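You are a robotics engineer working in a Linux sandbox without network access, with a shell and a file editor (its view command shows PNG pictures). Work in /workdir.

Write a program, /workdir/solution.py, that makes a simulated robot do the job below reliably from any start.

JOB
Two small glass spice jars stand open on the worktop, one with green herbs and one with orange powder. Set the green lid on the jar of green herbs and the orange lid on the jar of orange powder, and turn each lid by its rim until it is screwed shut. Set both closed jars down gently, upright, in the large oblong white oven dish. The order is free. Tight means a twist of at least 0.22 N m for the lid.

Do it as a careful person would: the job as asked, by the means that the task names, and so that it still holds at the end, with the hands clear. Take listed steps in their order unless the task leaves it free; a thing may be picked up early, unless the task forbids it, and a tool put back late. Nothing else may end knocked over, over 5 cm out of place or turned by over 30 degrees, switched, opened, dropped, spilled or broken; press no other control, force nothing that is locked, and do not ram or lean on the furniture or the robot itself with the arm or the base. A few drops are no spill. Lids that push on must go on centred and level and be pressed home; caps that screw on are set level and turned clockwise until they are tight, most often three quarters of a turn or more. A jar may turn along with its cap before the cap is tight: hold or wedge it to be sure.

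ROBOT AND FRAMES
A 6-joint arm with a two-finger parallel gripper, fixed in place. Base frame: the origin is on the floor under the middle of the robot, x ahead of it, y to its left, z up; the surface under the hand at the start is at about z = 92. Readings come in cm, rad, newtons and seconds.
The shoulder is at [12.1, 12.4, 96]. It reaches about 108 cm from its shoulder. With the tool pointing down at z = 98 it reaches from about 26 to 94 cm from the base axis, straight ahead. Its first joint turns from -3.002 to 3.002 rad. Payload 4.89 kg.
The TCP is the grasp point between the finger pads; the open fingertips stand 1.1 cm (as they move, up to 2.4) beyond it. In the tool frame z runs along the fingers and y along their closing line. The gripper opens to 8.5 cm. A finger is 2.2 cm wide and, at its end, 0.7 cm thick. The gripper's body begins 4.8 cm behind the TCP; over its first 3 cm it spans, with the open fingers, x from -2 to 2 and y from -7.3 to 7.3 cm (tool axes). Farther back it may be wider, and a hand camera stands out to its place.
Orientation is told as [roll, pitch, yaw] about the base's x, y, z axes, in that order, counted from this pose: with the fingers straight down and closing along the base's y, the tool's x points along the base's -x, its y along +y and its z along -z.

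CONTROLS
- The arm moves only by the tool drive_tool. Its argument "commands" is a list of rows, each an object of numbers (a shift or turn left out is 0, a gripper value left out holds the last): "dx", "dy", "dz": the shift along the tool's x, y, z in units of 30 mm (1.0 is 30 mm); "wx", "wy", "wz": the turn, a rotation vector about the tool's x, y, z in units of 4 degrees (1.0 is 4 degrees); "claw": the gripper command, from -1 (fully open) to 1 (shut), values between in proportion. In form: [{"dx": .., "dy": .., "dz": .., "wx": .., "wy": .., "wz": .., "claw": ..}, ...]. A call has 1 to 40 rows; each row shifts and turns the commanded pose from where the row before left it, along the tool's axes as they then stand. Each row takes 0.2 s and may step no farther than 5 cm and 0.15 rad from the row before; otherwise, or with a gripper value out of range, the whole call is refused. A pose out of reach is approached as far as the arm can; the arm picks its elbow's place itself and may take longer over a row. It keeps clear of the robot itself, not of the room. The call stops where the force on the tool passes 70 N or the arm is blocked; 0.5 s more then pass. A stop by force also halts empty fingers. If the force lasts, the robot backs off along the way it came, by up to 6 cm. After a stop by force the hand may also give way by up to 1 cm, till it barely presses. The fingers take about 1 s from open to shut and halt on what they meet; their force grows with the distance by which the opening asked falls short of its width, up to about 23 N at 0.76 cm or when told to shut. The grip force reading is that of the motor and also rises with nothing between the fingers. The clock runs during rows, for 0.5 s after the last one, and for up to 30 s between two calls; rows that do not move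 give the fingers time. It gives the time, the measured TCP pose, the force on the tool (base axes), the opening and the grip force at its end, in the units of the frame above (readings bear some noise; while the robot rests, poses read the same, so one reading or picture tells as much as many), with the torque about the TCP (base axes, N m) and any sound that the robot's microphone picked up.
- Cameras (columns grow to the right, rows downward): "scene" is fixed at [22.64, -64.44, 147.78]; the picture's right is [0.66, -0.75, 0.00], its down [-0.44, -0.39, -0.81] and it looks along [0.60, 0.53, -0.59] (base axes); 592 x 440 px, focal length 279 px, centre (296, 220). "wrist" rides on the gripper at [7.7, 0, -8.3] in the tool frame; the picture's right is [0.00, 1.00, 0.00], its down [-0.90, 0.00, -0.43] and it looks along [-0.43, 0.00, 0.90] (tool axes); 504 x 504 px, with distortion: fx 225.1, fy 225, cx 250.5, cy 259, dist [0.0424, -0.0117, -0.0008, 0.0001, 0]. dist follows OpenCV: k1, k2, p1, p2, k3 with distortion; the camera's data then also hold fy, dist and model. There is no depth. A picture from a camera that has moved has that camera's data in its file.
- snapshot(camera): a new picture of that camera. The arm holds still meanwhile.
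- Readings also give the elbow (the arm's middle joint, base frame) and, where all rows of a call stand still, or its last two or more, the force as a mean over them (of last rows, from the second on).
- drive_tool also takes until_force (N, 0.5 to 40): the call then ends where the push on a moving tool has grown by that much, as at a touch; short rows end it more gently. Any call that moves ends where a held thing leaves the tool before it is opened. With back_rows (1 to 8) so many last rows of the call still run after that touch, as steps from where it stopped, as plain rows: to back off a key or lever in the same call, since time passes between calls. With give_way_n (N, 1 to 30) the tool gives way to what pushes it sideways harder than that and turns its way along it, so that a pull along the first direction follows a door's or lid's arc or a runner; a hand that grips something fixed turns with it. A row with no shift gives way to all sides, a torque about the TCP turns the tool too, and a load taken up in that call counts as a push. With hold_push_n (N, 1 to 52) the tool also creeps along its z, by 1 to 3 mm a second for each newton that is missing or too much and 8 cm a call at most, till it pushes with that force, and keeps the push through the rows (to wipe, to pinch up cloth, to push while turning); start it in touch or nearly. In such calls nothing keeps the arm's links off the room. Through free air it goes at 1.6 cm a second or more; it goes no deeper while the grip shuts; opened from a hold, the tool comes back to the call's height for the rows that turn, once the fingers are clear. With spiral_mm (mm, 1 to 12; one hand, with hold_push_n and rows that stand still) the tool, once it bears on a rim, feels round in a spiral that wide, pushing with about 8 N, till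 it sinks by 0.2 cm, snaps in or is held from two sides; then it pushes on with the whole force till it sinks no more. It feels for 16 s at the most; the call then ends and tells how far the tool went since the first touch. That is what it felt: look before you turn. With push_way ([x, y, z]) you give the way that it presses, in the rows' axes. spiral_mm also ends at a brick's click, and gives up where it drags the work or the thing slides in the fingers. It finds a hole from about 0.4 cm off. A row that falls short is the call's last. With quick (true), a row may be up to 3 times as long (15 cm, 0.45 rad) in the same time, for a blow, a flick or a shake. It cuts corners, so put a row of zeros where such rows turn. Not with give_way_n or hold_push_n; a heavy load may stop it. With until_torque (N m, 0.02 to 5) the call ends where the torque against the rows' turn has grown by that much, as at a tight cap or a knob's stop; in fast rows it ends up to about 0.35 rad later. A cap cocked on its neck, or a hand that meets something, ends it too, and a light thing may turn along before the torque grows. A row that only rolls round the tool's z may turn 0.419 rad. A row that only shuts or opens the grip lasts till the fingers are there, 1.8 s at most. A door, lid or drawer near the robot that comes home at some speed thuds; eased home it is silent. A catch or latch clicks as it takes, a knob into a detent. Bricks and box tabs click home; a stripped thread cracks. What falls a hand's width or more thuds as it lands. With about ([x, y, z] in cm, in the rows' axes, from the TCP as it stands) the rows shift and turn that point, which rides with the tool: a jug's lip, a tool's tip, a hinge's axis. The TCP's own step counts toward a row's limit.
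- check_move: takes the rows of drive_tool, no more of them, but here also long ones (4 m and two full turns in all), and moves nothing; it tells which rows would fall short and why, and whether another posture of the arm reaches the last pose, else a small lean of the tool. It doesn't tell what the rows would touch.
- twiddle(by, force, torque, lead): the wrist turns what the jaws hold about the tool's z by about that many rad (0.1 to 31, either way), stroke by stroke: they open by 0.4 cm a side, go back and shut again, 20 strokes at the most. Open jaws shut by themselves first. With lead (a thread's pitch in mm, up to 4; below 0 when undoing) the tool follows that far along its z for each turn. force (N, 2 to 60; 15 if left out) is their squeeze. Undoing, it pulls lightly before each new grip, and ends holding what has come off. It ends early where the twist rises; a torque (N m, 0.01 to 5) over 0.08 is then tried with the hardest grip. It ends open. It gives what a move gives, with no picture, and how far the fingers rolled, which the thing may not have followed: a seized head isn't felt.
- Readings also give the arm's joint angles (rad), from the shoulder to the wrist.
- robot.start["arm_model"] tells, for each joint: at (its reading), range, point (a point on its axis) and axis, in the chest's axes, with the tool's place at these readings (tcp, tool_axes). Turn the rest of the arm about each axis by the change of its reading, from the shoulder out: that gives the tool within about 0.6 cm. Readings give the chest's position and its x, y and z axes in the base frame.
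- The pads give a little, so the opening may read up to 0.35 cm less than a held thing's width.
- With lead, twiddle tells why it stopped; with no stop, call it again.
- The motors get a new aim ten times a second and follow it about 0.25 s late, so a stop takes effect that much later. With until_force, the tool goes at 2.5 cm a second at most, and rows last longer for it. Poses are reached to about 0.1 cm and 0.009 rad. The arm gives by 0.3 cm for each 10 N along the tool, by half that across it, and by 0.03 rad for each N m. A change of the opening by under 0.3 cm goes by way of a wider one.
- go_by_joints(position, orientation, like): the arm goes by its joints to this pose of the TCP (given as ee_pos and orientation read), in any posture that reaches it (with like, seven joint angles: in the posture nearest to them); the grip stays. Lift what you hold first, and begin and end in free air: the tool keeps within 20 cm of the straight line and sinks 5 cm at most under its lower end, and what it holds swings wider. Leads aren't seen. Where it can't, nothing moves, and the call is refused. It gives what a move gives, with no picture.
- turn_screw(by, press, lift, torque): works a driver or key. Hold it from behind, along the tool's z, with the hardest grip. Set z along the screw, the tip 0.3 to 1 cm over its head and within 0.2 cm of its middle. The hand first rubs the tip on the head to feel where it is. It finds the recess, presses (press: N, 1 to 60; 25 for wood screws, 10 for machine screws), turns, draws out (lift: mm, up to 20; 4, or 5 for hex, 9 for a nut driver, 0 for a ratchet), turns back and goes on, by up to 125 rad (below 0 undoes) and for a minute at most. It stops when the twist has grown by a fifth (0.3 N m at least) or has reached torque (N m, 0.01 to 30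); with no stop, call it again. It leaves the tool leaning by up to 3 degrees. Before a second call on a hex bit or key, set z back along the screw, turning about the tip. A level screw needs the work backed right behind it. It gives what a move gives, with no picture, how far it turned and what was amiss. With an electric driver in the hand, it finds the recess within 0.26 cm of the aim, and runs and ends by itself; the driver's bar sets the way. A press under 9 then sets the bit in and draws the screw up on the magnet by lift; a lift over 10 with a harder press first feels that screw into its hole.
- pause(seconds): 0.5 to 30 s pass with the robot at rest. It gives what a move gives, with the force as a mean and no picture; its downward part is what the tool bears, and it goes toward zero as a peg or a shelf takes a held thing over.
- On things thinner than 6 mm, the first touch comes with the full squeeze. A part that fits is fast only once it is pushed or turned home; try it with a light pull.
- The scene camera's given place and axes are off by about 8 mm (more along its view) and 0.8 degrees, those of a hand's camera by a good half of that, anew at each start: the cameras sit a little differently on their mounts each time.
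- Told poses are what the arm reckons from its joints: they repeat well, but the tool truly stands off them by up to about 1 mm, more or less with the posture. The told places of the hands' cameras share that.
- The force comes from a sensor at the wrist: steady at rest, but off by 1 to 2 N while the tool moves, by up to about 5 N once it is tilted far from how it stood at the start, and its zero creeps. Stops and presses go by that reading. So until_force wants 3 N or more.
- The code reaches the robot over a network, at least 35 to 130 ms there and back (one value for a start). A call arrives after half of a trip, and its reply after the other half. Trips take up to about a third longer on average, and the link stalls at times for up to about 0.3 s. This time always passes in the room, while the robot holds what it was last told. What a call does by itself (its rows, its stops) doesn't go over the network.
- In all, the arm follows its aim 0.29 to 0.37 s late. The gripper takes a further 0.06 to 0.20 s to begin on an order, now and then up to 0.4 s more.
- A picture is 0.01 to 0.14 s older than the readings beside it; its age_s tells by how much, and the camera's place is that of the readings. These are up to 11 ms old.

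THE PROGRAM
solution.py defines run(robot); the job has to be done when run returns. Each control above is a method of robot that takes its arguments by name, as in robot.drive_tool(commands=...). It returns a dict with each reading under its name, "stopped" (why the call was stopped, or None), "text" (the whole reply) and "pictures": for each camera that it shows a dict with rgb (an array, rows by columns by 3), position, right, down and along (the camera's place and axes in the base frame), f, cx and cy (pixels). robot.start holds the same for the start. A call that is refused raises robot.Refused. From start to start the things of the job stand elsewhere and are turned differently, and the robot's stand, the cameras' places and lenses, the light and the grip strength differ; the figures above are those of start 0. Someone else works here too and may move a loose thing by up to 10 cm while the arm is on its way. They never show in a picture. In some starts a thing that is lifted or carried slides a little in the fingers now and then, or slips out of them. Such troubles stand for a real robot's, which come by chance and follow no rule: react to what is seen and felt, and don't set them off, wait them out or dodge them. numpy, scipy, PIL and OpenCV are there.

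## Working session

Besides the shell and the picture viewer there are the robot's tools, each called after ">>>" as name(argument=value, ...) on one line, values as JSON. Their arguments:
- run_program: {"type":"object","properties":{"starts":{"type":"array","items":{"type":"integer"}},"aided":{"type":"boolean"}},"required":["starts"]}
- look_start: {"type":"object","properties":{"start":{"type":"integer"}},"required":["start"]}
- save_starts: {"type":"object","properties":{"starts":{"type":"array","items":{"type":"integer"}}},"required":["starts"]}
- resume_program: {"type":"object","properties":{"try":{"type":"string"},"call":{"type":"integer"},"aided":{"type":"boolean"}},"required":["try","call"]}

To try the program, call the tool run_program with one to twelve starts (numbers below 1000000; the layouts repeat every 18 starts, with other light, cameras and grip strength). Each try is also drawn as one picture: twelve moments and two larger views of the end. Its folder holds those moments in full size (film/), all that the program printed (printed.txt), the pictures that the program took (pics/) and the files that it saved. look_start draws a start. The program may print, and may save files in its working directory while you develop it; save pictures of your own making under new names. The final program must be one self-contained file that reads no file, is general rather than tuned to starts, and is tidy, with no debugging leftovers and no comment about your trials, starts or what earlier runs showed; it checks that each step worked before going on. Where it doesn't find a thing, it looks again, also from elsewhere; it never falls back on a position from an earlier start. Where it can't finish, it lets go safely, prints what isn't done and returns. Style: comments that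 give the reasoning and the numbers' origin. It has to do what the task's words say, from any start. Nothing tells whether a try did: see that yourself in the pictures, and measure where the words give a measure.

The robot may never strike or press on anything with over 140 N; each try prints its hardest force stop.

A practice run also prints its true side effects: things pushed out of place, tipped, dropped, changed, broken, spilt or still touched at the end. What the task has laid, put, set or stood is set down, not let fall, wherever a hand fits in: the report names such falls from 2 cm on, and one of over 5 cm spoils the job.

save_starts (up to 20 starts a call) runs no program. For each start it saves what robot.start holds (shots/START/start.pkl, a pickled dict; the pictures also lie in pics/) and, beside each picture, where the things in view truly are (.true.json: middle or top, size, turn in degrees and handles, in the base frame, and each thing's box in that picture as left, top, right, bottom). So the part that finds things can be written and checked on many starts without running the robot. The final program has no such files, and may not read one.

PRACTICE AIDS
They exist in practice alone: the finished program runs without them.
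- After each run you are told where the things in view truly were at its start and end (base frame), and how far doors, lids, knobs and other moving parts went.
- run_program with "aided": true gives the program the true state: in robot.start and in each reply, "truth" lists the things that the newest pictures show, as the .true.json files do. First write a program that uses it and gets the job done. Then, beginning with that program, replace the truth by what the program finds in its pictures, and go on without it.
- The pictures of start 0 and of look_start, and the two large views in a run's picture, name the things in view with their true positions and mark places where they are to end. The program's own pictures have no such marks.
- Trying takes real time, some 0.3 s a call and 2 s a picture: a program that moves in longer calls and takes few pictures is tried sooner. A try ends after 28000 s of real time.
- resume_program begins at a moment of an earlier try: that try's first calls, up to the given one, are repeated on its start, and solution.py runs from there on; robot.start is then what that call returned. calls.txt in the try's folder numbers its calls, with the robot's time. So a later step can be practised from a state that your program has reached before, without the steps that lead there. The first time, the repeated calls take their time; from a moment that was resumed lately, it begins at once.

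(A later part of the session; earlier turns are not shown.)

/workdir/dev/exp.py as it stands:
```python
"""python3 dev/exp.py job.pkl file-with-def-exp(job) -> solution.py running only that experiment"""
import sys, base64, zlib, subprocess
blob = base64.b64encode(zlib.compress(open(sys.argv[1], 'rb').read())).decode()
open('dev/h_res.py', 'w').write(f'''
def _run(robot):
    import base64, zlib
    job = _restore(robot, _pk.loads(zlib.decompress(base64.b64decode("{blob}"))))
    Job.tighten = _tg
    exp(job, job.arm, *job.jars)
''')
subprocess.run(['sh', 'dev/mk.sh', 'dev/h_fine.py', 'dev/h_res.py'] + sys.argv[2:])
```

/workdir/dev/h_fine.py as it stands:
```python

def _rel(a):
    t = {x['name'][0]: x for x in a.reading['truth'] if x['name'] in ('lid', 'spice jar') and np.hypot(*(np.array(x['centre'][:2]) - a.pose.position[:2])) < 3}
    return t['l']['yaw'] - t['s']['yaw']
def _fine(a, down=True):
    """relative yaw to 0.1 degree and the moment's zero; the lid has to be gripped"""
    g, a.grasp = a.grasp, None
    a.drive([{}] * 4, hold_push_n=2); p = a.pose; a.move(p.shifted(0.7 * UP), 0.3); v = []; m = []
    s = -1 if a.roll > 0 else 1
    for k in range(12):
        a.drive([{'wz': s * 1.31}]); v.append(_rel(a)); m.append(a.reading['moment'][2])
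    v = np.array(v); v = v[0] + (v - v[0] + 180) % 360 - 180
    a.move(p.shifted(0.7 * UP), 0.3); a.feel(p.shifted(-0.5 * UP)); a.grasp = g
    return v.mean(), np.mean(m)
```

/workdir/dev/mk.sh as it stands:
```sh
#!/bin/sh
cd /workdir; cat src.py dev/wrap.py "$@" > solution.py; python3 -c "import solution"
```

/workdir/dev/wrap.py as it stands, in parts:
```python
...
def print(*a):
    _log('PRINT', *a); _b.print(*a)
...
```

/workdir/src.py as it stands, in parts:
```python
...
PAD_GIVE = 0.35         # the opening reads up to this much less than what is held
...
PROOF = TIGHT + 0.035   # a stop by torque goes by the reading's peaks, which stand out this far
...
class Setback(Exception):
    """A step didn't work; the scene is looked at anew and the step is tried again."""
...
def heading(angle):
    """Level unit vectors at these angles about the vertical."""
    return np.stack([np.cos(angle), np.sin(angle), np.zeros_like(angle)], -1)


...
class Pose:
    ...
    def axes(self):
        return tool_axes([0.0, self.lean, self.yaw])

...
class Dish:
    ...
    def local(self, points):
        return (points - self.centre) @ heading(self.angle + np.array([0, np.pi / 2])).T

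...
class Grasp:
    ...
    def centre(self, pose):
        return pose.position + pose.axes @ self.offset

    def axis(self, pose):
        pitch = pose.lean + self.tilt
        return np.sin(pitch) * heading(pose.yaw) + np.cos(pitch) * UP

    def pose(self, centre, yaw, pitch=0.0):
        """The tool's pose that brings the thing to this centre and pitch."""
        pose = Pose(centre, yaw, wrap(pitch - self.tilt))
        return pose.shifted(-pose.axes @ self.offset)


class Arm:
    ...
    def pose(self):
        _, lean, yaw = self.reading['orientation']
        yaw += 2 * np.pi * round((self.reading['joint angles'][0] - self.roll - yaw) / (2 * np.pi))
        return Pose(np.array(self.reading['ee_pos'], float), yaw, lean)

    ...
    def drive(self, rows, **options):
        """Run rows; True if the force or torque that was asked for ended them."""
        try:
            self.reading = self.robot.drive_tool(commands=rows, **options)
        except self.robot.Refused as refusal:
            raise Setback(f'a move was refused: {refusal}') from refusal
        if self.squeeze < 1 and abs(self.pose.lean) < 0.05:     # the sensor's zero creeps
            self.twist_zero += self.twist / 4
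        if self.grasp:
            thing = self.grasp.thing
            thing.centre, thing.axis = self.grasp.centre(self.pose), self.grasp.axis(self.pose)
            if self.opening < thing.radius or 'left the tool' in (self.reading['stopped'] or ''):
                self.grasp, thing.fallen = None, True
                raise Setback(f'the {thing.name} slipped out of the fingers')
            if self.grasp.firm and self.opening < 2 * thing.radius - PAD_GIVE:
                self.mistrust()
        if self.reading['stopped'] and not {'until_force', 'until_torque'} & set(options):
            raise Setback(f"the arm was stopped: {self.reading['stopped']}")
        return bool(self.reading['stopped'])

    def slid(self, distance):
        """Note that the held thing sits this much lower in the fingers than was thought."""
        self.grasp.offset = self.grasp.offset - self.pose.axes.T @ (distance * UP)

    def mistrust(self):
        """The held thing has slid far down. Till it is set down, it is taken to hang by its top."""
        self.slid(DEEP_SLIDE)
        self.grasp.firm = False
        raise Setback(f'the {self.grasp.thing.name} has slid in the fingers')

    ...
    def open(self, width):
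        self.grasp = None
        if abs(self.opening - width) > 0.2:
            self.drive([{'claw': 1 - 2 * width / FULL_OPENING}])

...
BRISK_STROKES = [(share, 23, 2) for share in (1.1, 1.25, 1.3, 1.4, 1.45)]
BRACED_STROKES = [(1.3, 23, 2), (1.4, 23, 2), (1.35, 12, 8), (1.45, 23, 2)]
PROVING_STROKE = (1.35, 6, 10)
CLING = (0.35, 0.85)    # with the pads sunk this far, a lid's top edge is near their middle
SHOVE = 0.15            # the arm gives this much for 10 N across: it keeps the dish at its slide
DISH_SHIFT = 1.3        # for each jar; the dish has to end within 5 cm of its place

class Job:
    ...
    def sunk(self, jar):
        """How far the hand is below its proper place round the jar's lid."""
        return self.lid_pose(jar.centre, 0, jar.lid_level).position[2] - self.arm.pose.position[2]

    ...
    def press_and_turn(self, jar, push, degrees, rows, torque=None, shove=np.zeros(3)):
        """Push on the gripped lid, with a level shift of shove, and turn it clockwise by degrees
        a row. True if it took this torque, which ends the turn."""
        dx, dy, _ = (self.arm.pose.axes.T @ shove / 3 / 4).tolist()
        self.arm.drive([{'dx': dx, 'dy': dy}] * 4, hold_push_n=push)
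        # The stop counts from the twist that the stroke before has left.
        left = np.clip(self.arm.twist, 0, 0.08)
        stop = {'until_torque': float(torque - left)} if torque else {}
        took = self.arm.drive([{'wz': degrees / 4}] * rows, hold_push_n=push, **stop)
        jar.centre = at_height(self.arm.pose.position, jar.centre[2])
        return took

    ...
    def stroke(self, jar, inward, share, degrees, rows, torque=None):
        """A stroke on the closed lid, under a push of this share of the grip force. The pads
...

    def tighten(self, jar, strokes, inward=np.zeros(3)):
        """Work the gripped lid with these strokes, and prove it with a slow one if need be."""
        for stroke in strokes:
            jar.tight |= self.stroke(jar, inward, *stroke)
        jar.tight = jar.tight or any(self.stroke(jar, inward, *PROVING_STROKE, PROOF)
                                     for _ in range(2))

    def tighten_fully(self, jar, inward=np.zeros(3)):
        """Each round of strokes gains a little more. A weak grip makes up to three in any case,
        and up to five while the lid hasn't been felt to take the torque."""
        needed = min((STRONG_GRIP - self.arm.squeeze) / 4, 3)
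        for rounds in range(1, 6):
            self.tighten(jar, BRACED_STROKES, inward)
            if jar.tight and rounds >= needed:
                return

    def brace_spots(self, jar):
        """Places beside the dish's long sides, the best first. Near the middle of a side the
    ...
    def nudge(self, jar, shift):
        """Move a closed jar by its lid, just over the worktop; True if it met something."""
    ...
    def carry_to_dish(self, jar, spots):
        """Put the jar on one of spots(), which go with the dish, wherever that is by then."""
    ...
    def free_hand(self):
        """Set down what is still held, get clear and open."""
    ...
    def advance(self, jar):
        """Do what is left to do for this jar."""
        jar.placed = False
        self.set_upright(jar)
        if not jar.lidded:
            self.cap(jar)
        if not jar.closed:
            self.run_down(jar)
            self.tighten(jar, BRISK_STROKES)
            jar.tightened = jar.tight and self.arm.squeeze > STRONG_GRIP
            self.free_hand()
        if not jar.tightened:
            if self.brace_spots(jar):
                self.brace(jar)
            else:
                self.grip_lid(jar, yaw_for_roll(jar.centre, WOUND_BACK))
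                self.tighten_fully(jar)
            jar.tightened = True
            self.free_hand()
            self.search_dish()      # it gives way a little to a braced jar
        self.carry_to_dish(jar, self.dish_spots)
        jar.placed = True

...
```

>>> resume_program(try="079_start207", call=102, aided=true)

```text
start 207: the program crashed; ended at 330 s after 90 calls; force stops 0; side effects: spice jar is still touched; spice jar/cap is still touched; picture: runs/080_start207/film.png
truly, at the start (base frame, cm): spice jar middle [64.4, -18.4, 97.0], turned 125.0 degrees; spice jar middle [58.8, -6.6, 97.0], turned 175.0 degrees; oven dish middle [41.4, -30.2, 95.0], turned 99.0 degrees; lid middle [65.1, 2.9, 92.9], turned -45.0 degrees; lid middle [81.3, -13.4, 92.9], turned -45.0 degrees
truly, at the end (base frame, cm): spice jar middle [64.4, -18.4, 97.0], turned 125.0 degrees; spice jar middle [54.1, -29.2, 97.0], turned 84.0 degrees; oven dish middle [41.0, -30.1, 95.0], turned 99.0 degrees; lid middle [54.1, -29.2, 101.5], turned -119.0 degrees; lid middle [81.3, -13.4, 92.9], turned -45.0 degrees; measuring jug middle [94.9, -36.7, 98.3], turned -51.0 degrees
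Traceback (most recent call last):
  File "solution.py", line 1556, in run
    try: _run(_Robot(robot))
         ~~~~^^^^^^^^^^^^^^^
  File "solution.py", line 1610, in _run
    exp(job, job.arm, *job.jars)
    ~~~^^^^^^^^^^^^^^^^^^^^^^^^^
  File "solution.py", line 1634, in exp
    ok = stroke(*v)
  File "solution.py", line 1618, in stroke
    job.grip_lid(O, yaw_for_roll(O.centre, -1.8)); push = share * a.squeeze
    ~~~~~~~~~~~~^^^^^^^^^^^^^^^^^^^^^^^^^^^^^^^^^
  File "solution.py", line 1521, in g
    try: r = f(*a, **k)
             ~^^^^^^^^^
  File "solution.py", line 1209, in grip_lid
    self.loosen(jar)
    ~~~~~~~~~~~^^^^^
  File "solution.py", line 1233, in loosen
    self.arm.drive([{}] * 4, hold_push_n=min(1.4 * self.arm.squeeze + 7, MAX_PUSH))
    ~~~~~~~~~~~~~~^^^^^^^^^^^^^^^^^^^^^^^^^^^^^^^^^^^^^^^^^^^^^^^^^^^^^^^^^^^^^^^^^
  File "solution.py", line 625, in drive
    raise Setback(f"the arm was stopped: {self.reading['stopped']}")
<run_path>.Setback: the arm was stopped: stopped in row 4: the held thing left the tool; the commanded pose is now the measured one
```

```bash
cd /workdir && grep "^ *#" runs/080_start207/log.txt | tail -22 | sed 's/  */ /g' | cut -c1-210; grep -c "held thing left" runs/0[67]*/log.txt | grep -v ":0"; grep -h "hold_pu.*held thing" runs/*/log.txt | sed 's/  */ /g' | cut -c1-200
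```

```text
 #69 4 hold_pu=31.59 t 293.6 54.12 -28.64 103.02 o -0.018 0.0 1.021 F 3.6 1.3 27.3 M 0.01 -0.03 0.03 op 3.88 23.6 j6 -1.801 s 54.2 -28.7 97.0 140.0 0 l 54.1 -28.7 101.5 -64.0 0
 #70 10 hold_pu=31.59 until_t=0.23 t 297.1 54.11 -28.71 101.5 o -0.012 -0.005 0.352 F 0.5 0.5 1.6 M 0.06 -0.02 -0.01 op 3.88 23.5 j6 -1.133 STOP8: torque grew by s 54.1 -28.8 97.0 125.0 0 l 54.1 -28.8 101.5 -78
 #71 1 t 298.4 54.11 -28.71 101.5 o -0.012 -0.005 0.354 F 0.0 -0.4 0.0 M 0.03 0.0 0.01 op 5.52 0.1 j6 -1.133 s 54.1 -28.8 97.0 125.0 0 l 54.1 -28.8 101.5 -78.0 0
 #72 6 t 300.3 54.12 -28.71 103.11 o 0.0 0.0 1.025 F -0.1 -0.2 -0.8 M 0.02 -0.01 -0.01 op 5.52 0.0 j6 -1.803 s 54.1 -28.8 97.0 125.0 0 l 54.1 -28.8 101.5 -78.0 0
 #73 1 t 302.4 54.13 -28.71 103.12 o 0.0 0.0 1.023 F 0.2 -0.1 -1.0 M 0.0 0.02 -0.01 op 3.88 23.3 j6 -1.803 s 54.1 -28.8 97.0 125.0 0 l 54.1 -28.8 101.5 -78.0 0
 #74 4 hold_pu=26.79 t 304.0 54.14 -28.76 103.08 o -0.009 0.0 1.023 F 0.4 2.2 24.6 M 0.08 0.05 -0.01 op 3.88 23.0 j6 -1.803 s 54.1 -28.8 97.0 126.0 0 l 54.1 -28.8 101.5 -78.0 0
 #75 10 hold_pu=26.79 until_t=0.26 t 306.5 54.15 -28.89 102.51 o -0.014 0.0 0.623 F 0.4 -0.4 1.2 M 0.03 0.0 -0.01 op 3.88 22.4 j6 -1.403 STOP5: torque grew by s 54.1 -29.0 97.0 111.0 0 l 54.1 -28.9 101.5 -93.0 
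 #76 1 t 308.0 54.15 -28.89 102.51 o -0.014 0.0 0.623 F 0.3 -0.5 -0.4 M 0.06 0.02 0.0 op 3.88 8.1 j6 -1.403 s 54.1 -29.0 97.0 111.0 0 l 54.1 -28.9 101.5 -93.0 0
 #77 4 hold_pu=18.34 t 309.5 54.16 -28.92 101.85 o -0.016 0.0 0.623 F -0.7 0.8 9.7 M 0.09 0.05 0.01 op 3.84 8.6 j6 -1.403 s 54.1 -29.0 97.0 111.0 0 l 54.1 -29.0 101.5 -93.0 0
 #78 4 hold_pu=2.00 t 311.0 54.16 -28.91 101.83 o -0.014 0.0 0.623 F -0.1 0.0 2.5 M 0.04 0.0 0.02 op 3.84 8.1 j6 -1.403 s 54.1 -29.0 97.0 111.0 0 l 54.1 -29.0 101.5 -93.0 0
 #79 1 t 312.3 54.17 -28.9 101.7 o -0.014 0.0 0.623 F 0.0 -0.1 0.0 M 0.01 0.0 0.01 op 5.49 0.0 j6 -1.403 s 54.1 -29.0 97.0 111.0 0 l 54.1 -29.0 101.5 -93.0 0
 #80 4 t 313.8 54.19 -28.89 103.21 o 0.002 0.0 1.019 F 0.0 0.0 -0.8 M 0.0 0.01 -0.01 op 5.49 0.0 j6 -1.801 s 54.1 -29.0 97.0 111.0 0 l 54.1 -29.0 101.5 -93.0 0
 #81 1 t 315.2 54.18 -28.88 103.21 o 0.002 0.0 1.019 F -0.1 0.1 -0.6 M -0.02 -0.01 -0.01 op 3.84 23.8 j6 -1.799 s 54.1 -29.0 97.0 111.0 0 l 54.1 -29.0 101.5 -93.0 0
 #82 4 hold_pu=27.37 t 316.7 54.14 -28.9 103.18 o -0.005 0.0 1.019 F 0.5 2.1 25.5 M 0.09 0.0 0.0 op 3.84 23.6 j6 -1.801 s 54.1 -29.0 97.0 111.0 0 l 54.1 -29.0 101.5 -93.0 0
 #83 10 hold_pu=27.37 until_t=0.25 t 318.1 54.21 -29.01 103.15 o -0.012 0.003 0.811 F 0.5 0.2 0.9 M 0.01 0.03 -0.02 op 3.88 23.6 j6 -1.593 STOP3: torque grew by s 54.2 -29.1 97.0 99.0 0 l 54.1 -29.1 101.5 -105.
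 #84 1 t 319.4 54.2 -29.01 103.15 o -0.012 0.004 0.813 F -0.2 -0.4 -0.7 M 0.05 -0.01 0.0 op 5.49 0.0 j6 -1.593 s 54.2 -29.1 97.0 99.0 0 l 54.2 -29.1 101.5 -105.0 0
 #85 2 t 320.5 54.21 -29.0 103.17 o -0.002 0.004 1.025 F 0.1 -0.2 -0.5 M 0.02 0.02 -0.01 op 5.49 0.1 j6 -1.805 s 54.2 -29.1 97.0 99.0 0 l 54.2 -29.1 101.5 -105.0 0
 #86 1 t 322.6 54.22 -29.0 103.17 o -0.002 0.004 1.025 F 0.1 -0.4 -0.4 M 0.03 0.01 -0.01 op 3.88 23.6 j6 -1.805 s 54.2 -29.1 97.0 99.0 0 l 54.2 -29.1 101.5 -105.0 0
 #87 4 hold_pu=29.50 t 324.1 54.21 -29.04 103.13 o -0.011 0.005 1.025 F 0.4 2.5 27.1 M 0.03 0.1 0.01 op 3.91 24.1 j6 -1.806 s 54.2 -29.1 97.0 99.0 0 l 54.2 -29.1 101.5 -105.0 0
 #88 10 hold_pu=29.50 until_t=0.24 t 326.5 54.16 -29.21 102.35 o -0.016 -0.002 0.567 F 0.4 -0.1 1.0 M 0.01 -0.02 -0.01 op 3.84 21.7 j6 -1.353 STOP5: torque grew by s 54.1 -29.3 97.0 84.0 0 l 54.1 -29.3 101.5 -1
 #89 1 t 328.1 54.17 -29.2 102.35 o -0.014 -0.002 0.578 F 0.3 -0.2 -0.3 M 0.04 0.01 0.0 op 3.84 8.0 j6 -1.363 s 54.1 -29.3 97.0 85.0 0 l 54.1 -29.3 101.5 -119.0 0
 #90 4 hold_pu=18.20 t 330.0 54.16 -29.17 101.68 o -0.009 -0.002 0.58 F 0.0 0.3 0.6 M 0.03 0.07 0.01 op 3.84 8.5 j6 -1.365 STOP4: held thing left s 54.1 -29.2 97.0 84.0 0 l 54.1 -29.2 101.5 -119.0 0
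runs/062_start57/log.txt:1
runs/064_start54/log.txt:1
runs/064_start57/log.txt:2
runs/065_start70/log.txt:1
runs/065_start78/log.txt:1
runs/067_start108/log.txt:1
runs/070_start115/log.txt:1
runs/072_start210/log.txt:1
runs/074_start200/log.txt:2
runs/079_start108/log.txt:2
runs/079_start54/log.txt:1
 #183 4 hold_pu=17.64 t 718.8 42.6 -23.46 102.96 o -0.018 -0.007 -0.194 F 0.0 -0.9 2.4 M 0.02 0.01 -0.03 op 4.01 6.3 j6 -0.682 STOP4: held thing left s 43.4 -24.3 97.8 51.0 11 l 43.0 -23.6 102.2 143.0
 #90 4 hold_pu=18.20 t 330.0 54.16 -29.17 101.68 o -0.009 -0.002 0.58 F 0.0 0.3 0.6 M 0.03 0.07 0.01 op 3.84 8.5 j6 -1.365 STOP4: held thing left s 54.1 -29.2 97.0 84.0 0 l 54.1 -29.2 101.5 -119.0 0
```

```bash
cd /workdir && python3 - <<'E'
s=open('src.py').read()
old=s[s.index("        if self.grasp:\n            thing = self.grasp.thing\n            thing.centre, thing.axis = self.grasp.centre"):s.index("    def slid(self, distance):")]
new='''        stop = self.reading['stopped'] or ''
        if self.grasp:
            thing = self.grasp.thing
            thing.centre, thing.axis = self.grasp.centre(self.pose), self.grasp.axis(self.pose)
            if self.opening < thing.radius or 'left the tool' in stop:
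                self.grasp, thing.fallen = None, True
                raise Setback(f'the {thing.name} slipped out of the fingers')
            if self.grasp.firm and self.opening < 2 * thing.radius - PAD_GIVE:
                self.mistrust()
        if 'left the tool' in stop and 'hold_push_n' in options:    # the pads slid down a lid
            return False
        if stop and not {'until_force', 'until_torque'} & set(options):
            raise Setback(f'the arm was stopped: {stop}')
        return bool(stop)

'''
s=s.replace(old,new)
open('src.py','w').write(s)
E
python3 dev/exp.py runs/079_start207/job_102.pkl dev/e8.py
```

```text
(no output)
```

>>> resume_program(try="079_start207", call=102, aided=true)

```text
start 207: the program ran to its end; ended at 544 s after 219 calls; force stops 0; side effects: none; picture: runs/081_start207/film.png
truly, at the start (base frame, cm): spice jar middle [64.4, -18.4, 97.0], turned 125.0 degrees; spice jar middle [58.8, -6.6, 97.0], turned 175.0 degrees; oven dish middle [41.4, -30.2, 95.0], turned 99.0 degrees; lid middle [65.1, 2.9, 92.9], turned -45.0 degrees; lid middle [81.3, -13.4, 92.9], turned -45.0 degrees
truly, at the end (base frame, cm): spice jar middle [64.4, -18.4, 97.0], turned 125.0 degrees; spice jar middle [53.5, -32.4, 97.0], turned 54.0 degrees; oven dish middle [39.8, -30.0, 95.0], turned 99.0 degrees; lid middle [53.5, -32.4, 101.5], turned -151.0 degrees; lid middle [81.3, -13.4, 92.9], turned -45.0 degrees; measuring jug middle [94.9, -36.7, 98.3], turned -51.0 degrees
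(1.35, 6, 10, 0) [ 0.29  1.    1.26  0.04 -0.01] [0, 0, 1, 0, 0, 0, 1]
(1.15, 6, 10, 0) [0.57 0.71 0.66 0.02 0.05] [0, 1, 1, 1, 1, 0, 0]
(1.15, 6, 10, 0.025) [ 1.    1.    0.6   0.11 -0.01] [1, 1, 1, 1, 1, 1, 1]
(1.25, 6, 10, 0.025) [ 0.86  1.    0.78  0.07 -0.  ] [1, 0, 1, 1, 1, 1, 1]
```

```bash
cd /workdir && python3 - <<'E'
s=open('src.py').read()
def rep(a,b):
    global s
    assert s.count(a)==1,(s.count(a),a)
    s=s.replace(a,b)
rep('''PROVING_STROKE = (1.35, 6, 10)
''','''# A slow turn shows the torque truly. A braced jar needs less push, which spares the pads' hold.
PROVING_STROKE, BRACED_PROVING_STROKE = (1.35, 6, 10), (1.18, 6, 10)
''')
rep("DISH_SHIFT = 1.3 ","DISH_SHIFT = 1.5 ")
rep('''        dx, dy, _ = (self.arm.pose.axes.T @ shove / 3 / 4).tolist()
        self.arm.drive([{'dx': dx, 'dy': dy}] * 4, hold_push_n=push)
''','''        shift = complex(*(self.arm.pose.axes.T @ shove / 3)[:2])     # along the tool's x and y
        self.arm.drive([{'dx': shift.real / 4, 'dy': shift.imag / 4}] * 4, hold_push_n=push)
        # The shove fades as the jar rolls along the dish. Slow rows may shift, and keep it up.
        creep = (degrees < 8) * shift / 6 * np.exp(-1j * np.radians(degrees) * np.arange(rows))
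        turn = [{'wz': degrees / 4, 'dx': step.real, 'dy': step.imag} for step in creep.tolist()]
''')
rep("took = self.arm.drive([{'wz': degrees / 4}] * rows, hold_push_n=push, **stop)","took = self.arm.drive(turn, hold_push_n=push, **stop)")
rep('''    def tighten(self, jar, strokes, inward=np.zeros(3)):
        """Work the gripped lid with these strokes, and prove it with a slow one if need be."""''','''    def tighten(self, jar, strokes, proving, inward=np.zeros(3)):
        """Work the gripped lid with these strokes, and try the proving one if need be."""''')
rep('''        jar.tight = jar.tight or any(self.stroke(jar, inward, *PROVING_STROKE, PROOF)
                                     for _ in range(2))
''','''        jar.tight = jar.tight or any(self.stroke(jar, inward, *proving, PROOF) for _ in range(2))
''')
rep("self.tighten(jar, BRACED_STROKES, inward)","self.tighten(jar, BRACED_STROKES, BRACED_PROVING_STROKE, inward)")
rep("self.tighten(jar, BRISK_STROKES)","self.tighten(jar, BRISK_STROKES, PROVING_STROKE)")
open('src.py','w').write(s)
E
awk 'length>100' src.py
cat > dev/e9.py <<'E'

def exp(job, a, O, G):
    job.free_hand()
    job.carry_to_dish(O, lambda: job.brace_spots(O))
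    inward = -np.sign(job.dish.local(O.centre)[1]) * heading(job.dish.angle + np.pi / 2)
    job.nudge(O, 3 * inward)
    V = [(0.5, 6, 10), (0.75, 6, 10), (0.95, 6, 10), (1.18, 6, 10)]
    R = {v: [] for v in V}
    rng = np.random.default_rng(2)
    for k in range(5):
        for i in rng.permutation(len(V)):
            v = V[i]; c = O.centre; O.shoved = 0
            ok = job.stroke(O, inward, *v, PROOF)
            R[v].append((ok, bool(a.reading['stopped']), job.sunk(O), (O.centre - c) @ inward, a.twist, a.reading['ft_force'][2]))
    for v in V: print(v, np.mean(R[v], 0).round(2), [int(r[0]) for r in R[v]], [round(r[4], 2) for r in R[v]])
    job.stroke(O, inward, 1.3, 23, 2)
    job.free_hand()
E
python3 dev/exp.py runs/079_start207/job_102.pkl dev/e9.py
```

```text
(no output)
```

>>> resume_program(try="079_start207", call=102, aided=true)

```text
start 207: the program ran to its end; ended at 422 s after 119 calls; force stops 0; side effects: casserole dish was pushed out of place; picture: runs/082_start207/film.png
truly, at the start (base frame, cm): spice jar middle [64.4, -18.4, 97.0], turned 125.0 degrees; spice jar middle [58.8, -6.6, 97.0], turned 175.0 degrees; oven dish middle [41.4, -30.2, 95.0], turned 99.0 degrees; lid middle [65.1, 2.9, 92.9], turned -45.0 degrees; lid middle [81.3, -13.4, 92.9], turned -45.0 degrees
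truly, at the end (base frame, cm): spice jar middle [64.4, -18.4, 97.0], turned 125.0 degrees; spice jar middle [49.2, -31.3, 97.0], turned -37.0 degrees; oven dish middle [35.6, -29.7, 95.0], turned 100.0 degrees; lid middle [49.2, -31.3, 101.5], turned 120.0 degrees; lid middle [81.3, -13.4, 92.9], turned -45.0 degrees
(0.5, 6, 10) [ 0.    0.    0.22  0.36  0.12 11.46] [0, 0, 0, 0, 0] [0.16, 0.1, 0.12, 0.1, 0.12]
(0.75, 6, 10) [ 0.    0.    0.13  0.38  0.16 17.12] [0, 0, 0, 0, 0] [0.13, 0.19, 0.2, 0.16, 0.12]
(0.95, 6, 10) [0.6  0.6  0.25 0.2  0.05 9.26] [0, 1, 1, 0, 1] [0.2, -0.01, -0.01, 0.08, -0.01]
(1.18, 6, 10) [ 0.4   0.6   0.85  0.12  0.06 10.9 ] [1, 0, 1, 0, 0] [-0.02, -0.02, -0.02, 0.2, 0.16]
```

```bash
cd /workdir && sed -i 's/^DISH_SHIFT = 1.5 /DISH_SHIFT = 1.4 /; s/(1.35, 6, 10), (1.18, 6, 10)/(1.35, 6, 10), (1.15, 6, 10)/' src.py && grep -n "^DISH_SHIFT\|^PROVING" src.py && cp src.py dev/src_v7.py && sh dev/mk.sh
```

```text
749:PROVING_STROKE, BRACED_PROVING_STROKE = (1.35, 6, 10), (1.15, 6, 10)
752:DISH_SHIFT = 1.4        # for each jar; the dish has to end within 5 cm of its place
```

>>> run_program(starts=[200,207,108,54,114,210,57,36], aided=true)

```text
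start 200: the program ran to its end; ended at 958 s after 573 calls; force stops 0; side effects: none; picture: runs/083_start200/film.png
truly, at the start (base frame, cm): spice jar middle [84.5, -17.0, 97.0], turned 89.0 degrees; spice jar middle [56.4, -5.4, 97.0], turned -127.0 degrees; oven dish middle [52.1, -35.4, 95.0], turned -93.0 degrees; lid middle [65.0, 9.9, 92.9], turned -45.0 degrees
truly, at the end (base frame, cm): spice jar middle [49.3, -29.7, 97.6], turned 88.0 degrees; spice jar middle [49.5, -39.8, 97.6], turned 157.0 degrees; oven dish middle [49.5, -34.6, 95.0], turned -90.0 degrees; lid middle [49.3, -29.7, 102.1], turned -51.0 degrees; lid middle [49.5, -39.8, 102.1], turned -111.0 degrees; sweet pepper tuna can lid middle [81.8, -57.1, 100.2], turned -51.0 degrees; ring-pull sweet pepper tuna can middle [81.8, -57.1, 98.4], turned -51.0 degrees
truly, parts that move: sweet pepper tuna can ring pull turns from 0 (shut) to 95 (open) degrees: -0 at the start, -0 to -0 on the way, -0 at the end; unsalted corn tuna can ring pull turns from 0 (shut) to 95 (open) degrees: -0 at the start, -0 to -0 on the way, -0 at the end; cutlery drawer slides from 0 (shut) to 400 (open) mm: 0 at the start, 0 to 0 on the way, 0 at the end; towel drawer slides from 0 (shut) to 400 (open) mm: 0 at the start, 0 to 0 on the way, 0 at the end
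[o 255 False G22]
[o 258 True G22]
[o 258 True G22]
[o 259 True G21]
[g 258 False G21]
[g 259 False G21]
[g 260 True G22]
[g 261 True G22]
The jar of orange powder is done.
The jar of green herbs is done.

start 207: the program ran to its end; ended at 881 s after 533 calls; force stops 0; side effects: none; picture: runs/083_start207/film.png
truly, at the start (base frame, cm): spice jar middle [64.4, -18.4, 97.0], turned 125.0 degrees; spice jar middle [58.8, -6.6, 97.0], turned 175.0 degrees; oven dish middle [41.4, -30.2, 95.0], turned 99.0 degrees; lid middle [65.1, 2.9, 92.9], turned -45.0 degrees; lid middle [81.3, -13.4, 92.9], turned -45.0 degrees
truly, at the end (base frame, cm): spice jar middle [39.4, -24.9, 97.6], turned 145.0 degrees; spice jar middle [41.0, -34.9, 97.6], turned 175.0 degrees; oven dish middle [40.2, -30.1, 95.0], turned 100.0 degrees; lid middle [41.0, -34.9, 102.1], turned -28.0 degrees; lid middle [39.4, -24.9, 102.1], turned 8.0 degrees
truly, parts that move: sweet pepper tuna can ring pull turns from 0 (shut) to 95 (open) degrees: -0 at the start, -0 to -0 on the way, -0 at the end
[o 257 False G24]
[o 258 True G24]
[o 258 True G24]
[g 257 False G23]
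[g 258 True G23]
[g 259 True G24]
The jar of orange powder is done.
The jar of green herbs is done.

start 108: the program ran to its end; ended at 1199 s after 673 calls; force stops 0; side effects: spice jar tipped; picture: runs/083_start108/film.png
truly, at the start (base frame, cm): spice jar middle [81.4, -14.1, 97.0], turned -74.0 degrees; spice jar middle [75.0, -2.4, 97.0], turned -159.0 degrees; oven dish middle [64.3, -43.6, 95.0], turned 147.0 degrees
truly, at the end (base frame, cm): spice jar middle [68.5, -46.1, 97.6], turned 92.0 degrees; spice jar middle [66.3, -28.4, 94.2], turned -121.0 degrees; oven dish middle [64.4, -43.5, 95.0], turned 149.0 degrees; lid middle [68.5, -46.1, 102.1], turned 119.0 degrees; lid middle [62.4, -26.1, 94.2], turned 59.0 degrees; sweet pepper tuna can lid middle [92.4, -60.7, 100.2], turned -51.0 degrees; ring-pull sweet pepper tuna can middle [92.4, -60.7, 98.4], turned -51.0 degrees; ring-pull hot pepper tuna can middle [92.4, -60.7, 94.1], turned -47.0 degrees
truly, parts that move: sweet pepper tuna can ring pull turns from 0 (shut) to 95 (open) degrees: -0 at the start, -0 to -0 on the way, -0 at the end; unsalted corn tuna can ring pull turns from 0 (shut) to 95 (open) degrees: -0 at the start, -0 to -0 on the way, -0 at the end
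[o 258 False G21]
Trying again: there is no place in reach for the jar of orange powder.
[o 258 True G21]
[o 260 True G20]
[o 260 True G21]
Trying again: the jar of orange powder slipped out of the fingers.
Trying again: something was in the way.
Trying again: something was in the way.
Trying again: something was in the way.
Trying again: something was in the way.
Trying again: something was in the way.
Trying again: something was in the way.
Trying again: something was in the way.
Trying again: something was in the way.
[g 258 False G21]
[g 259 True G20]
[g 260 True G20]
[g 260 True G21]
The jar of orange powder is NOT DONE: it does not stand in the dish.
The jar of green herbs is done.

start 54: the program ran to its end; ended at 994 s after 567 calls; force stops 0; side effects: none; picture: runs/083_start54/film.png
truly, at the start (base frame, cm): spice jar middle [81.4, -14.0, 97.0], turned -74.0 degrees; spice jar middle [75.0, -2.4, 97.0], turned -159.0 degrees; oven dish middle [64.4, -43.5, 95.0], turned 147.0 degrees; lid middle [75.7, 6.4, 92.9], turned -45.0 degrees
truly, at the end (base frame, cm): spice jar middle [57.7, -42.9, 97.6], turned 1.0 degrees; spice jar middle [66.6, -47.8, 97.6], turned -125.0 degrees; oven dish middle [62.3, -45.4, 95.0], turned 150.0 degrees; lid middle [66.6, -47.8, 102.1], turned -1.0 degrees; lid middle [57.7, -42.9, 102.1], turned 172.0 degrees; sweet pepper tuna can lid middle [92.4, -60.6, 100.2], turned -51.0 degrees; ring-pull sweet pepper tuna can middle [92.4, -60.6, 98.4], turned -51.0 degrees; ring-pull hot pepper tuna can middle [92.5, -60.7, 94.1], turned -47.0 degrees
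truly, parts that move: sweet pepper tuna can ring pull turns from 0 (shut) to 95 (open) degrees: -0 at the start, -0 to -0 on the way, -0 at the end
[o 257 False G20]
[o 258 True G18]
[o 258 True G19]
[o 259 True G20]
Trying again: the jar of orange powder slipped out of the fingers.
[g 257 False G20]
[g 258 True G20]
[g 258 True G20]
[g 259 True G20]
The jar of orange powder is done.
The jar of green herbs is done.

start 114: the program ran to its end; ended at 862 s after 490 calls; force stops 0; side effects: none; picture: runs/083_start114/film.png
truly, at the start (base frame, cm): spice jar middle [82.6, -22.8, 97.0], turned -158.0 degrees; spice jar middle [80.5, -6.9, 97.0], turned 136.0 degrees; oven dish middle [43.0, -38.6, 95.0], turned -59.0 degrees
truly, at the end (base frame, cm): spice jar middle [43.1, -43.6, 97.6], turned -104.0 degrees; spice jar middle [37.6, -35.1, 97.6], turned -169.0 degrees; oven dish middle [40.4, -39.3, 95.0], turned -56.0 degrees; lid middle [37.6, -35.1, 102.1], turned 24.0 degrees; lid middle [43.1, -43.6, 102.1], turned 18.0 degrees
truly, parts that move: sweet pepper tuna can ring pull turns from 0 (shut) to 95 (open) degrees: -0 at the start, -0 to -0 on the way, -0 at the end; cutlery drawer slides from 0 (shut) to 400 (open) mm: 0 at the start, 0 to 0 on the way, 0 at the end; towel drawer slides from 0 (shut) to 400 (open) mm: 0 at the start, 0 to 0 on the way, 0 at the end; unsalted corn tuna can ring pull turns from 0 (shut) to 95 (open) degrees: -0 at the start, -0 to -0 on the way, -0 at the end
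[o 259 True G22]
[o 260 True G22]
[o 260 True G23]
[o 260 True G23]
[g 256 False G24]
[g 258 True G22]
[g 259 True G23]
[g 259 True G21]
The jar of orange powder is done.
The jar of green herbs is done.

start 210: the program ran to its end; ended at 815 s after 501 calls; force stops 0; side effects: none; picture: runs/083_start210/film.png
truly, at the start (base frame, cm): spice jar middle [79.6, -16.7, 97.0], turned -41.0 degrees; spice jar middle [65.3, -9.9, 97.0], turned 177.0 degrees; oven dish middle [63.9, -49.1, 95.0], turned 109.0 degrees
truly, at the end (base frame, cm): spice jar middle [61.0, -44.6, 97.6], turned -84.0 degrees; spice jar middle [64.9, -53.8, 97.6], turned -178.0 degrees; oven dish middle [63.2, -49.1, 95.0], turned 112.0 degrees; lid middle [61.0, -44.6, 102.1], turned -57.0 degrees; lid middle [64.9, -53.8, 102.1], turned -24.0 degrees; sweet pepper tuna can ring pull middle [91.6, -60.3, 100.4], turned to -0.0 degrees (shut 0.0, open 95.0); sweet pepper tuna can lid middle [92.4, -60.6, 100.2], turned -51.0 degrees; ring-pull sweet pepper tuna can middle [92.4, -60.6, 98.4], turned -51.0 degrees; ring-pull hot pepper tuna can middle [92.5, -60.7, 94.1], turned -47.0 degrees
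truly, parts that move: sweet pepper tuna can ring pull turns from 0 (shut) to 95 (open) degrees: -0 at the start, -0 to -0 on the way, -0 at the end
[o 261 True G27]
[o 261 True G27]
[o 261 True G27]
[g 260 True G27]
[g 263 True G27]
[g 263 True G27]
The jar of orange powder is done.
The jar of green herbs is done.

start 57: the program ran to its end; ended at 990 s after 594 calls; force stops 0; side effects: spice jar tipped; picture: runs/083_start57/film.png
truly, at the start (base frame, cm): spice jar middle [91.6, -24.2, 97.0], turned -151.0 degrees; spice jar middle [73.1, -18.5, 97.0], turned -172.0 degrees; oven dish middle [52.2, -51.0, 95.0], turned -1.0 degrees
truly, at the end (base frame, cm): spice jar middle [61.9, -53.2, 94.8], turned -162.0 degrees; spice jar middle [46.5, -53.4, 97.6], turned -101.0 degrees; oven dish middle [51.6, -53.3, 95.0], turned 2.0 degrees; lid middle [46.5, -53.4, 102.1], turned 34.0 degrees; lid middle [63.3, -57.5, 94.8], turned -162.0 degrees; sweet pepper tuna can lid middle [88.9, -64.2, 100.2], turned -51.0 degrees; ring-pull sweet pepper tuna can middle [88.9, -64.2, 98.4], turned -51.0 degrees
truly, parts that move: cutlery drawer slides from 0 (shut) to 400 (open) mm: 0 at the start, 0 to 0 on the way, 0 at the end; towel drawer slides from 0 (shut) to 400 (open) mm: 0 at the start, 0 to 0 on the way, 0 at the end; sweet pepper tuna can ring pull turns from 0 (shut) to 95 (open) degrees: -0 at the start, -0 to -0 on the way, -0 at the end
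[o 258 True G27]
Trying again: the jar of orange powder slipped out of the fingers.
Trying again: the jar of orange powder has slid in the fingers.
[o 261 True G27]
[o 261 True G26]
[g 258 True G27]
[g 262 True G27]
Trying again: the jar of green herbs has slid in the fingers.
Trying again: the jar of green herbs slipped out of the fingers.
Trying again: the arm was stopped: stopped in row 1: the held thing left the tool; the commanded pose is now the measured one.
Trying again: the jar of green herbs has slid in the fingers.
Trying again: the jar of green herbs slipped out of the fingers.
Trying again: something was in the way.
Trying again: something was in the way.
Trying again: something was in the way.
Trying again: something was in the way.
Trying again: something was in the way.
The jar of orange powder is done.
The jar of green herbs is NOT DONE: it does not stand in the dish.

start 36: the program ran to its end; ended at 835 s after 479 calls; force stops 0; side effects: none; picture: runs/083_start36/film.png
truly, at the start (base frame, cm): spice jar middle [81.4, -14.1, 97.0], turned -74.0 degrees; spice jar middle [75.0, -2.4, 97.0], turned -159.0 degrees; oven dish middle [64.3, -43.6, 95.0], turned 147.0 degrees
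truly, at the end (base frame, cm): spice jar middle [58.1, -42.8, 97.6], turned 8.0 degrees; spice jar middle [66.7, -47.8, 97.6], turned 30.0 degrees; oven dish middle [62.4, -45.3, 95.0], turned 150.0 degrees; lid middle [66.7, -47.8, 102.1], turned 151.0 degrees; lid middle [58.1, -42.8, 102.1], turned 23.0 degrees; sweet pepper tuna can ring pull middle [91.6, -60.4, 100.4], turned to -0.0 degrees (shut 0.0, open 95.0); sweet pepper tuna can lid middle [92.4, -60.7, 100.2], turned -51.0 degrees; ring-pull sweet pepper tuna can middle [92.4, -60.7, 98.4], turned -51.0 degrees; ring-pull hot pepper tuna can middle [92.4, -60.7, 94.1], turned -47.0 degrees
truly, parts that move: sweet pepper tuna can ring pull turns from 0 (shut) to 95 (open) degrees: -0 at the start, -0 to -0 on the way, -0 at the end; unsalted corn tuna can ring pull turns from 0 (shut) to 95 (open) degrees: -0 at the start, -0 to -0 on the way, -0 at the end
[o 259 True G22]
[o 260 True G22]
[o 261 True G21]
[o 261 True G22]
[g 260 False G20]
[g 261 True G21]
[g 261 True G22]
[g 261 True G22]
The jar of orange powder is done.
The jar of green herbs is done.
```

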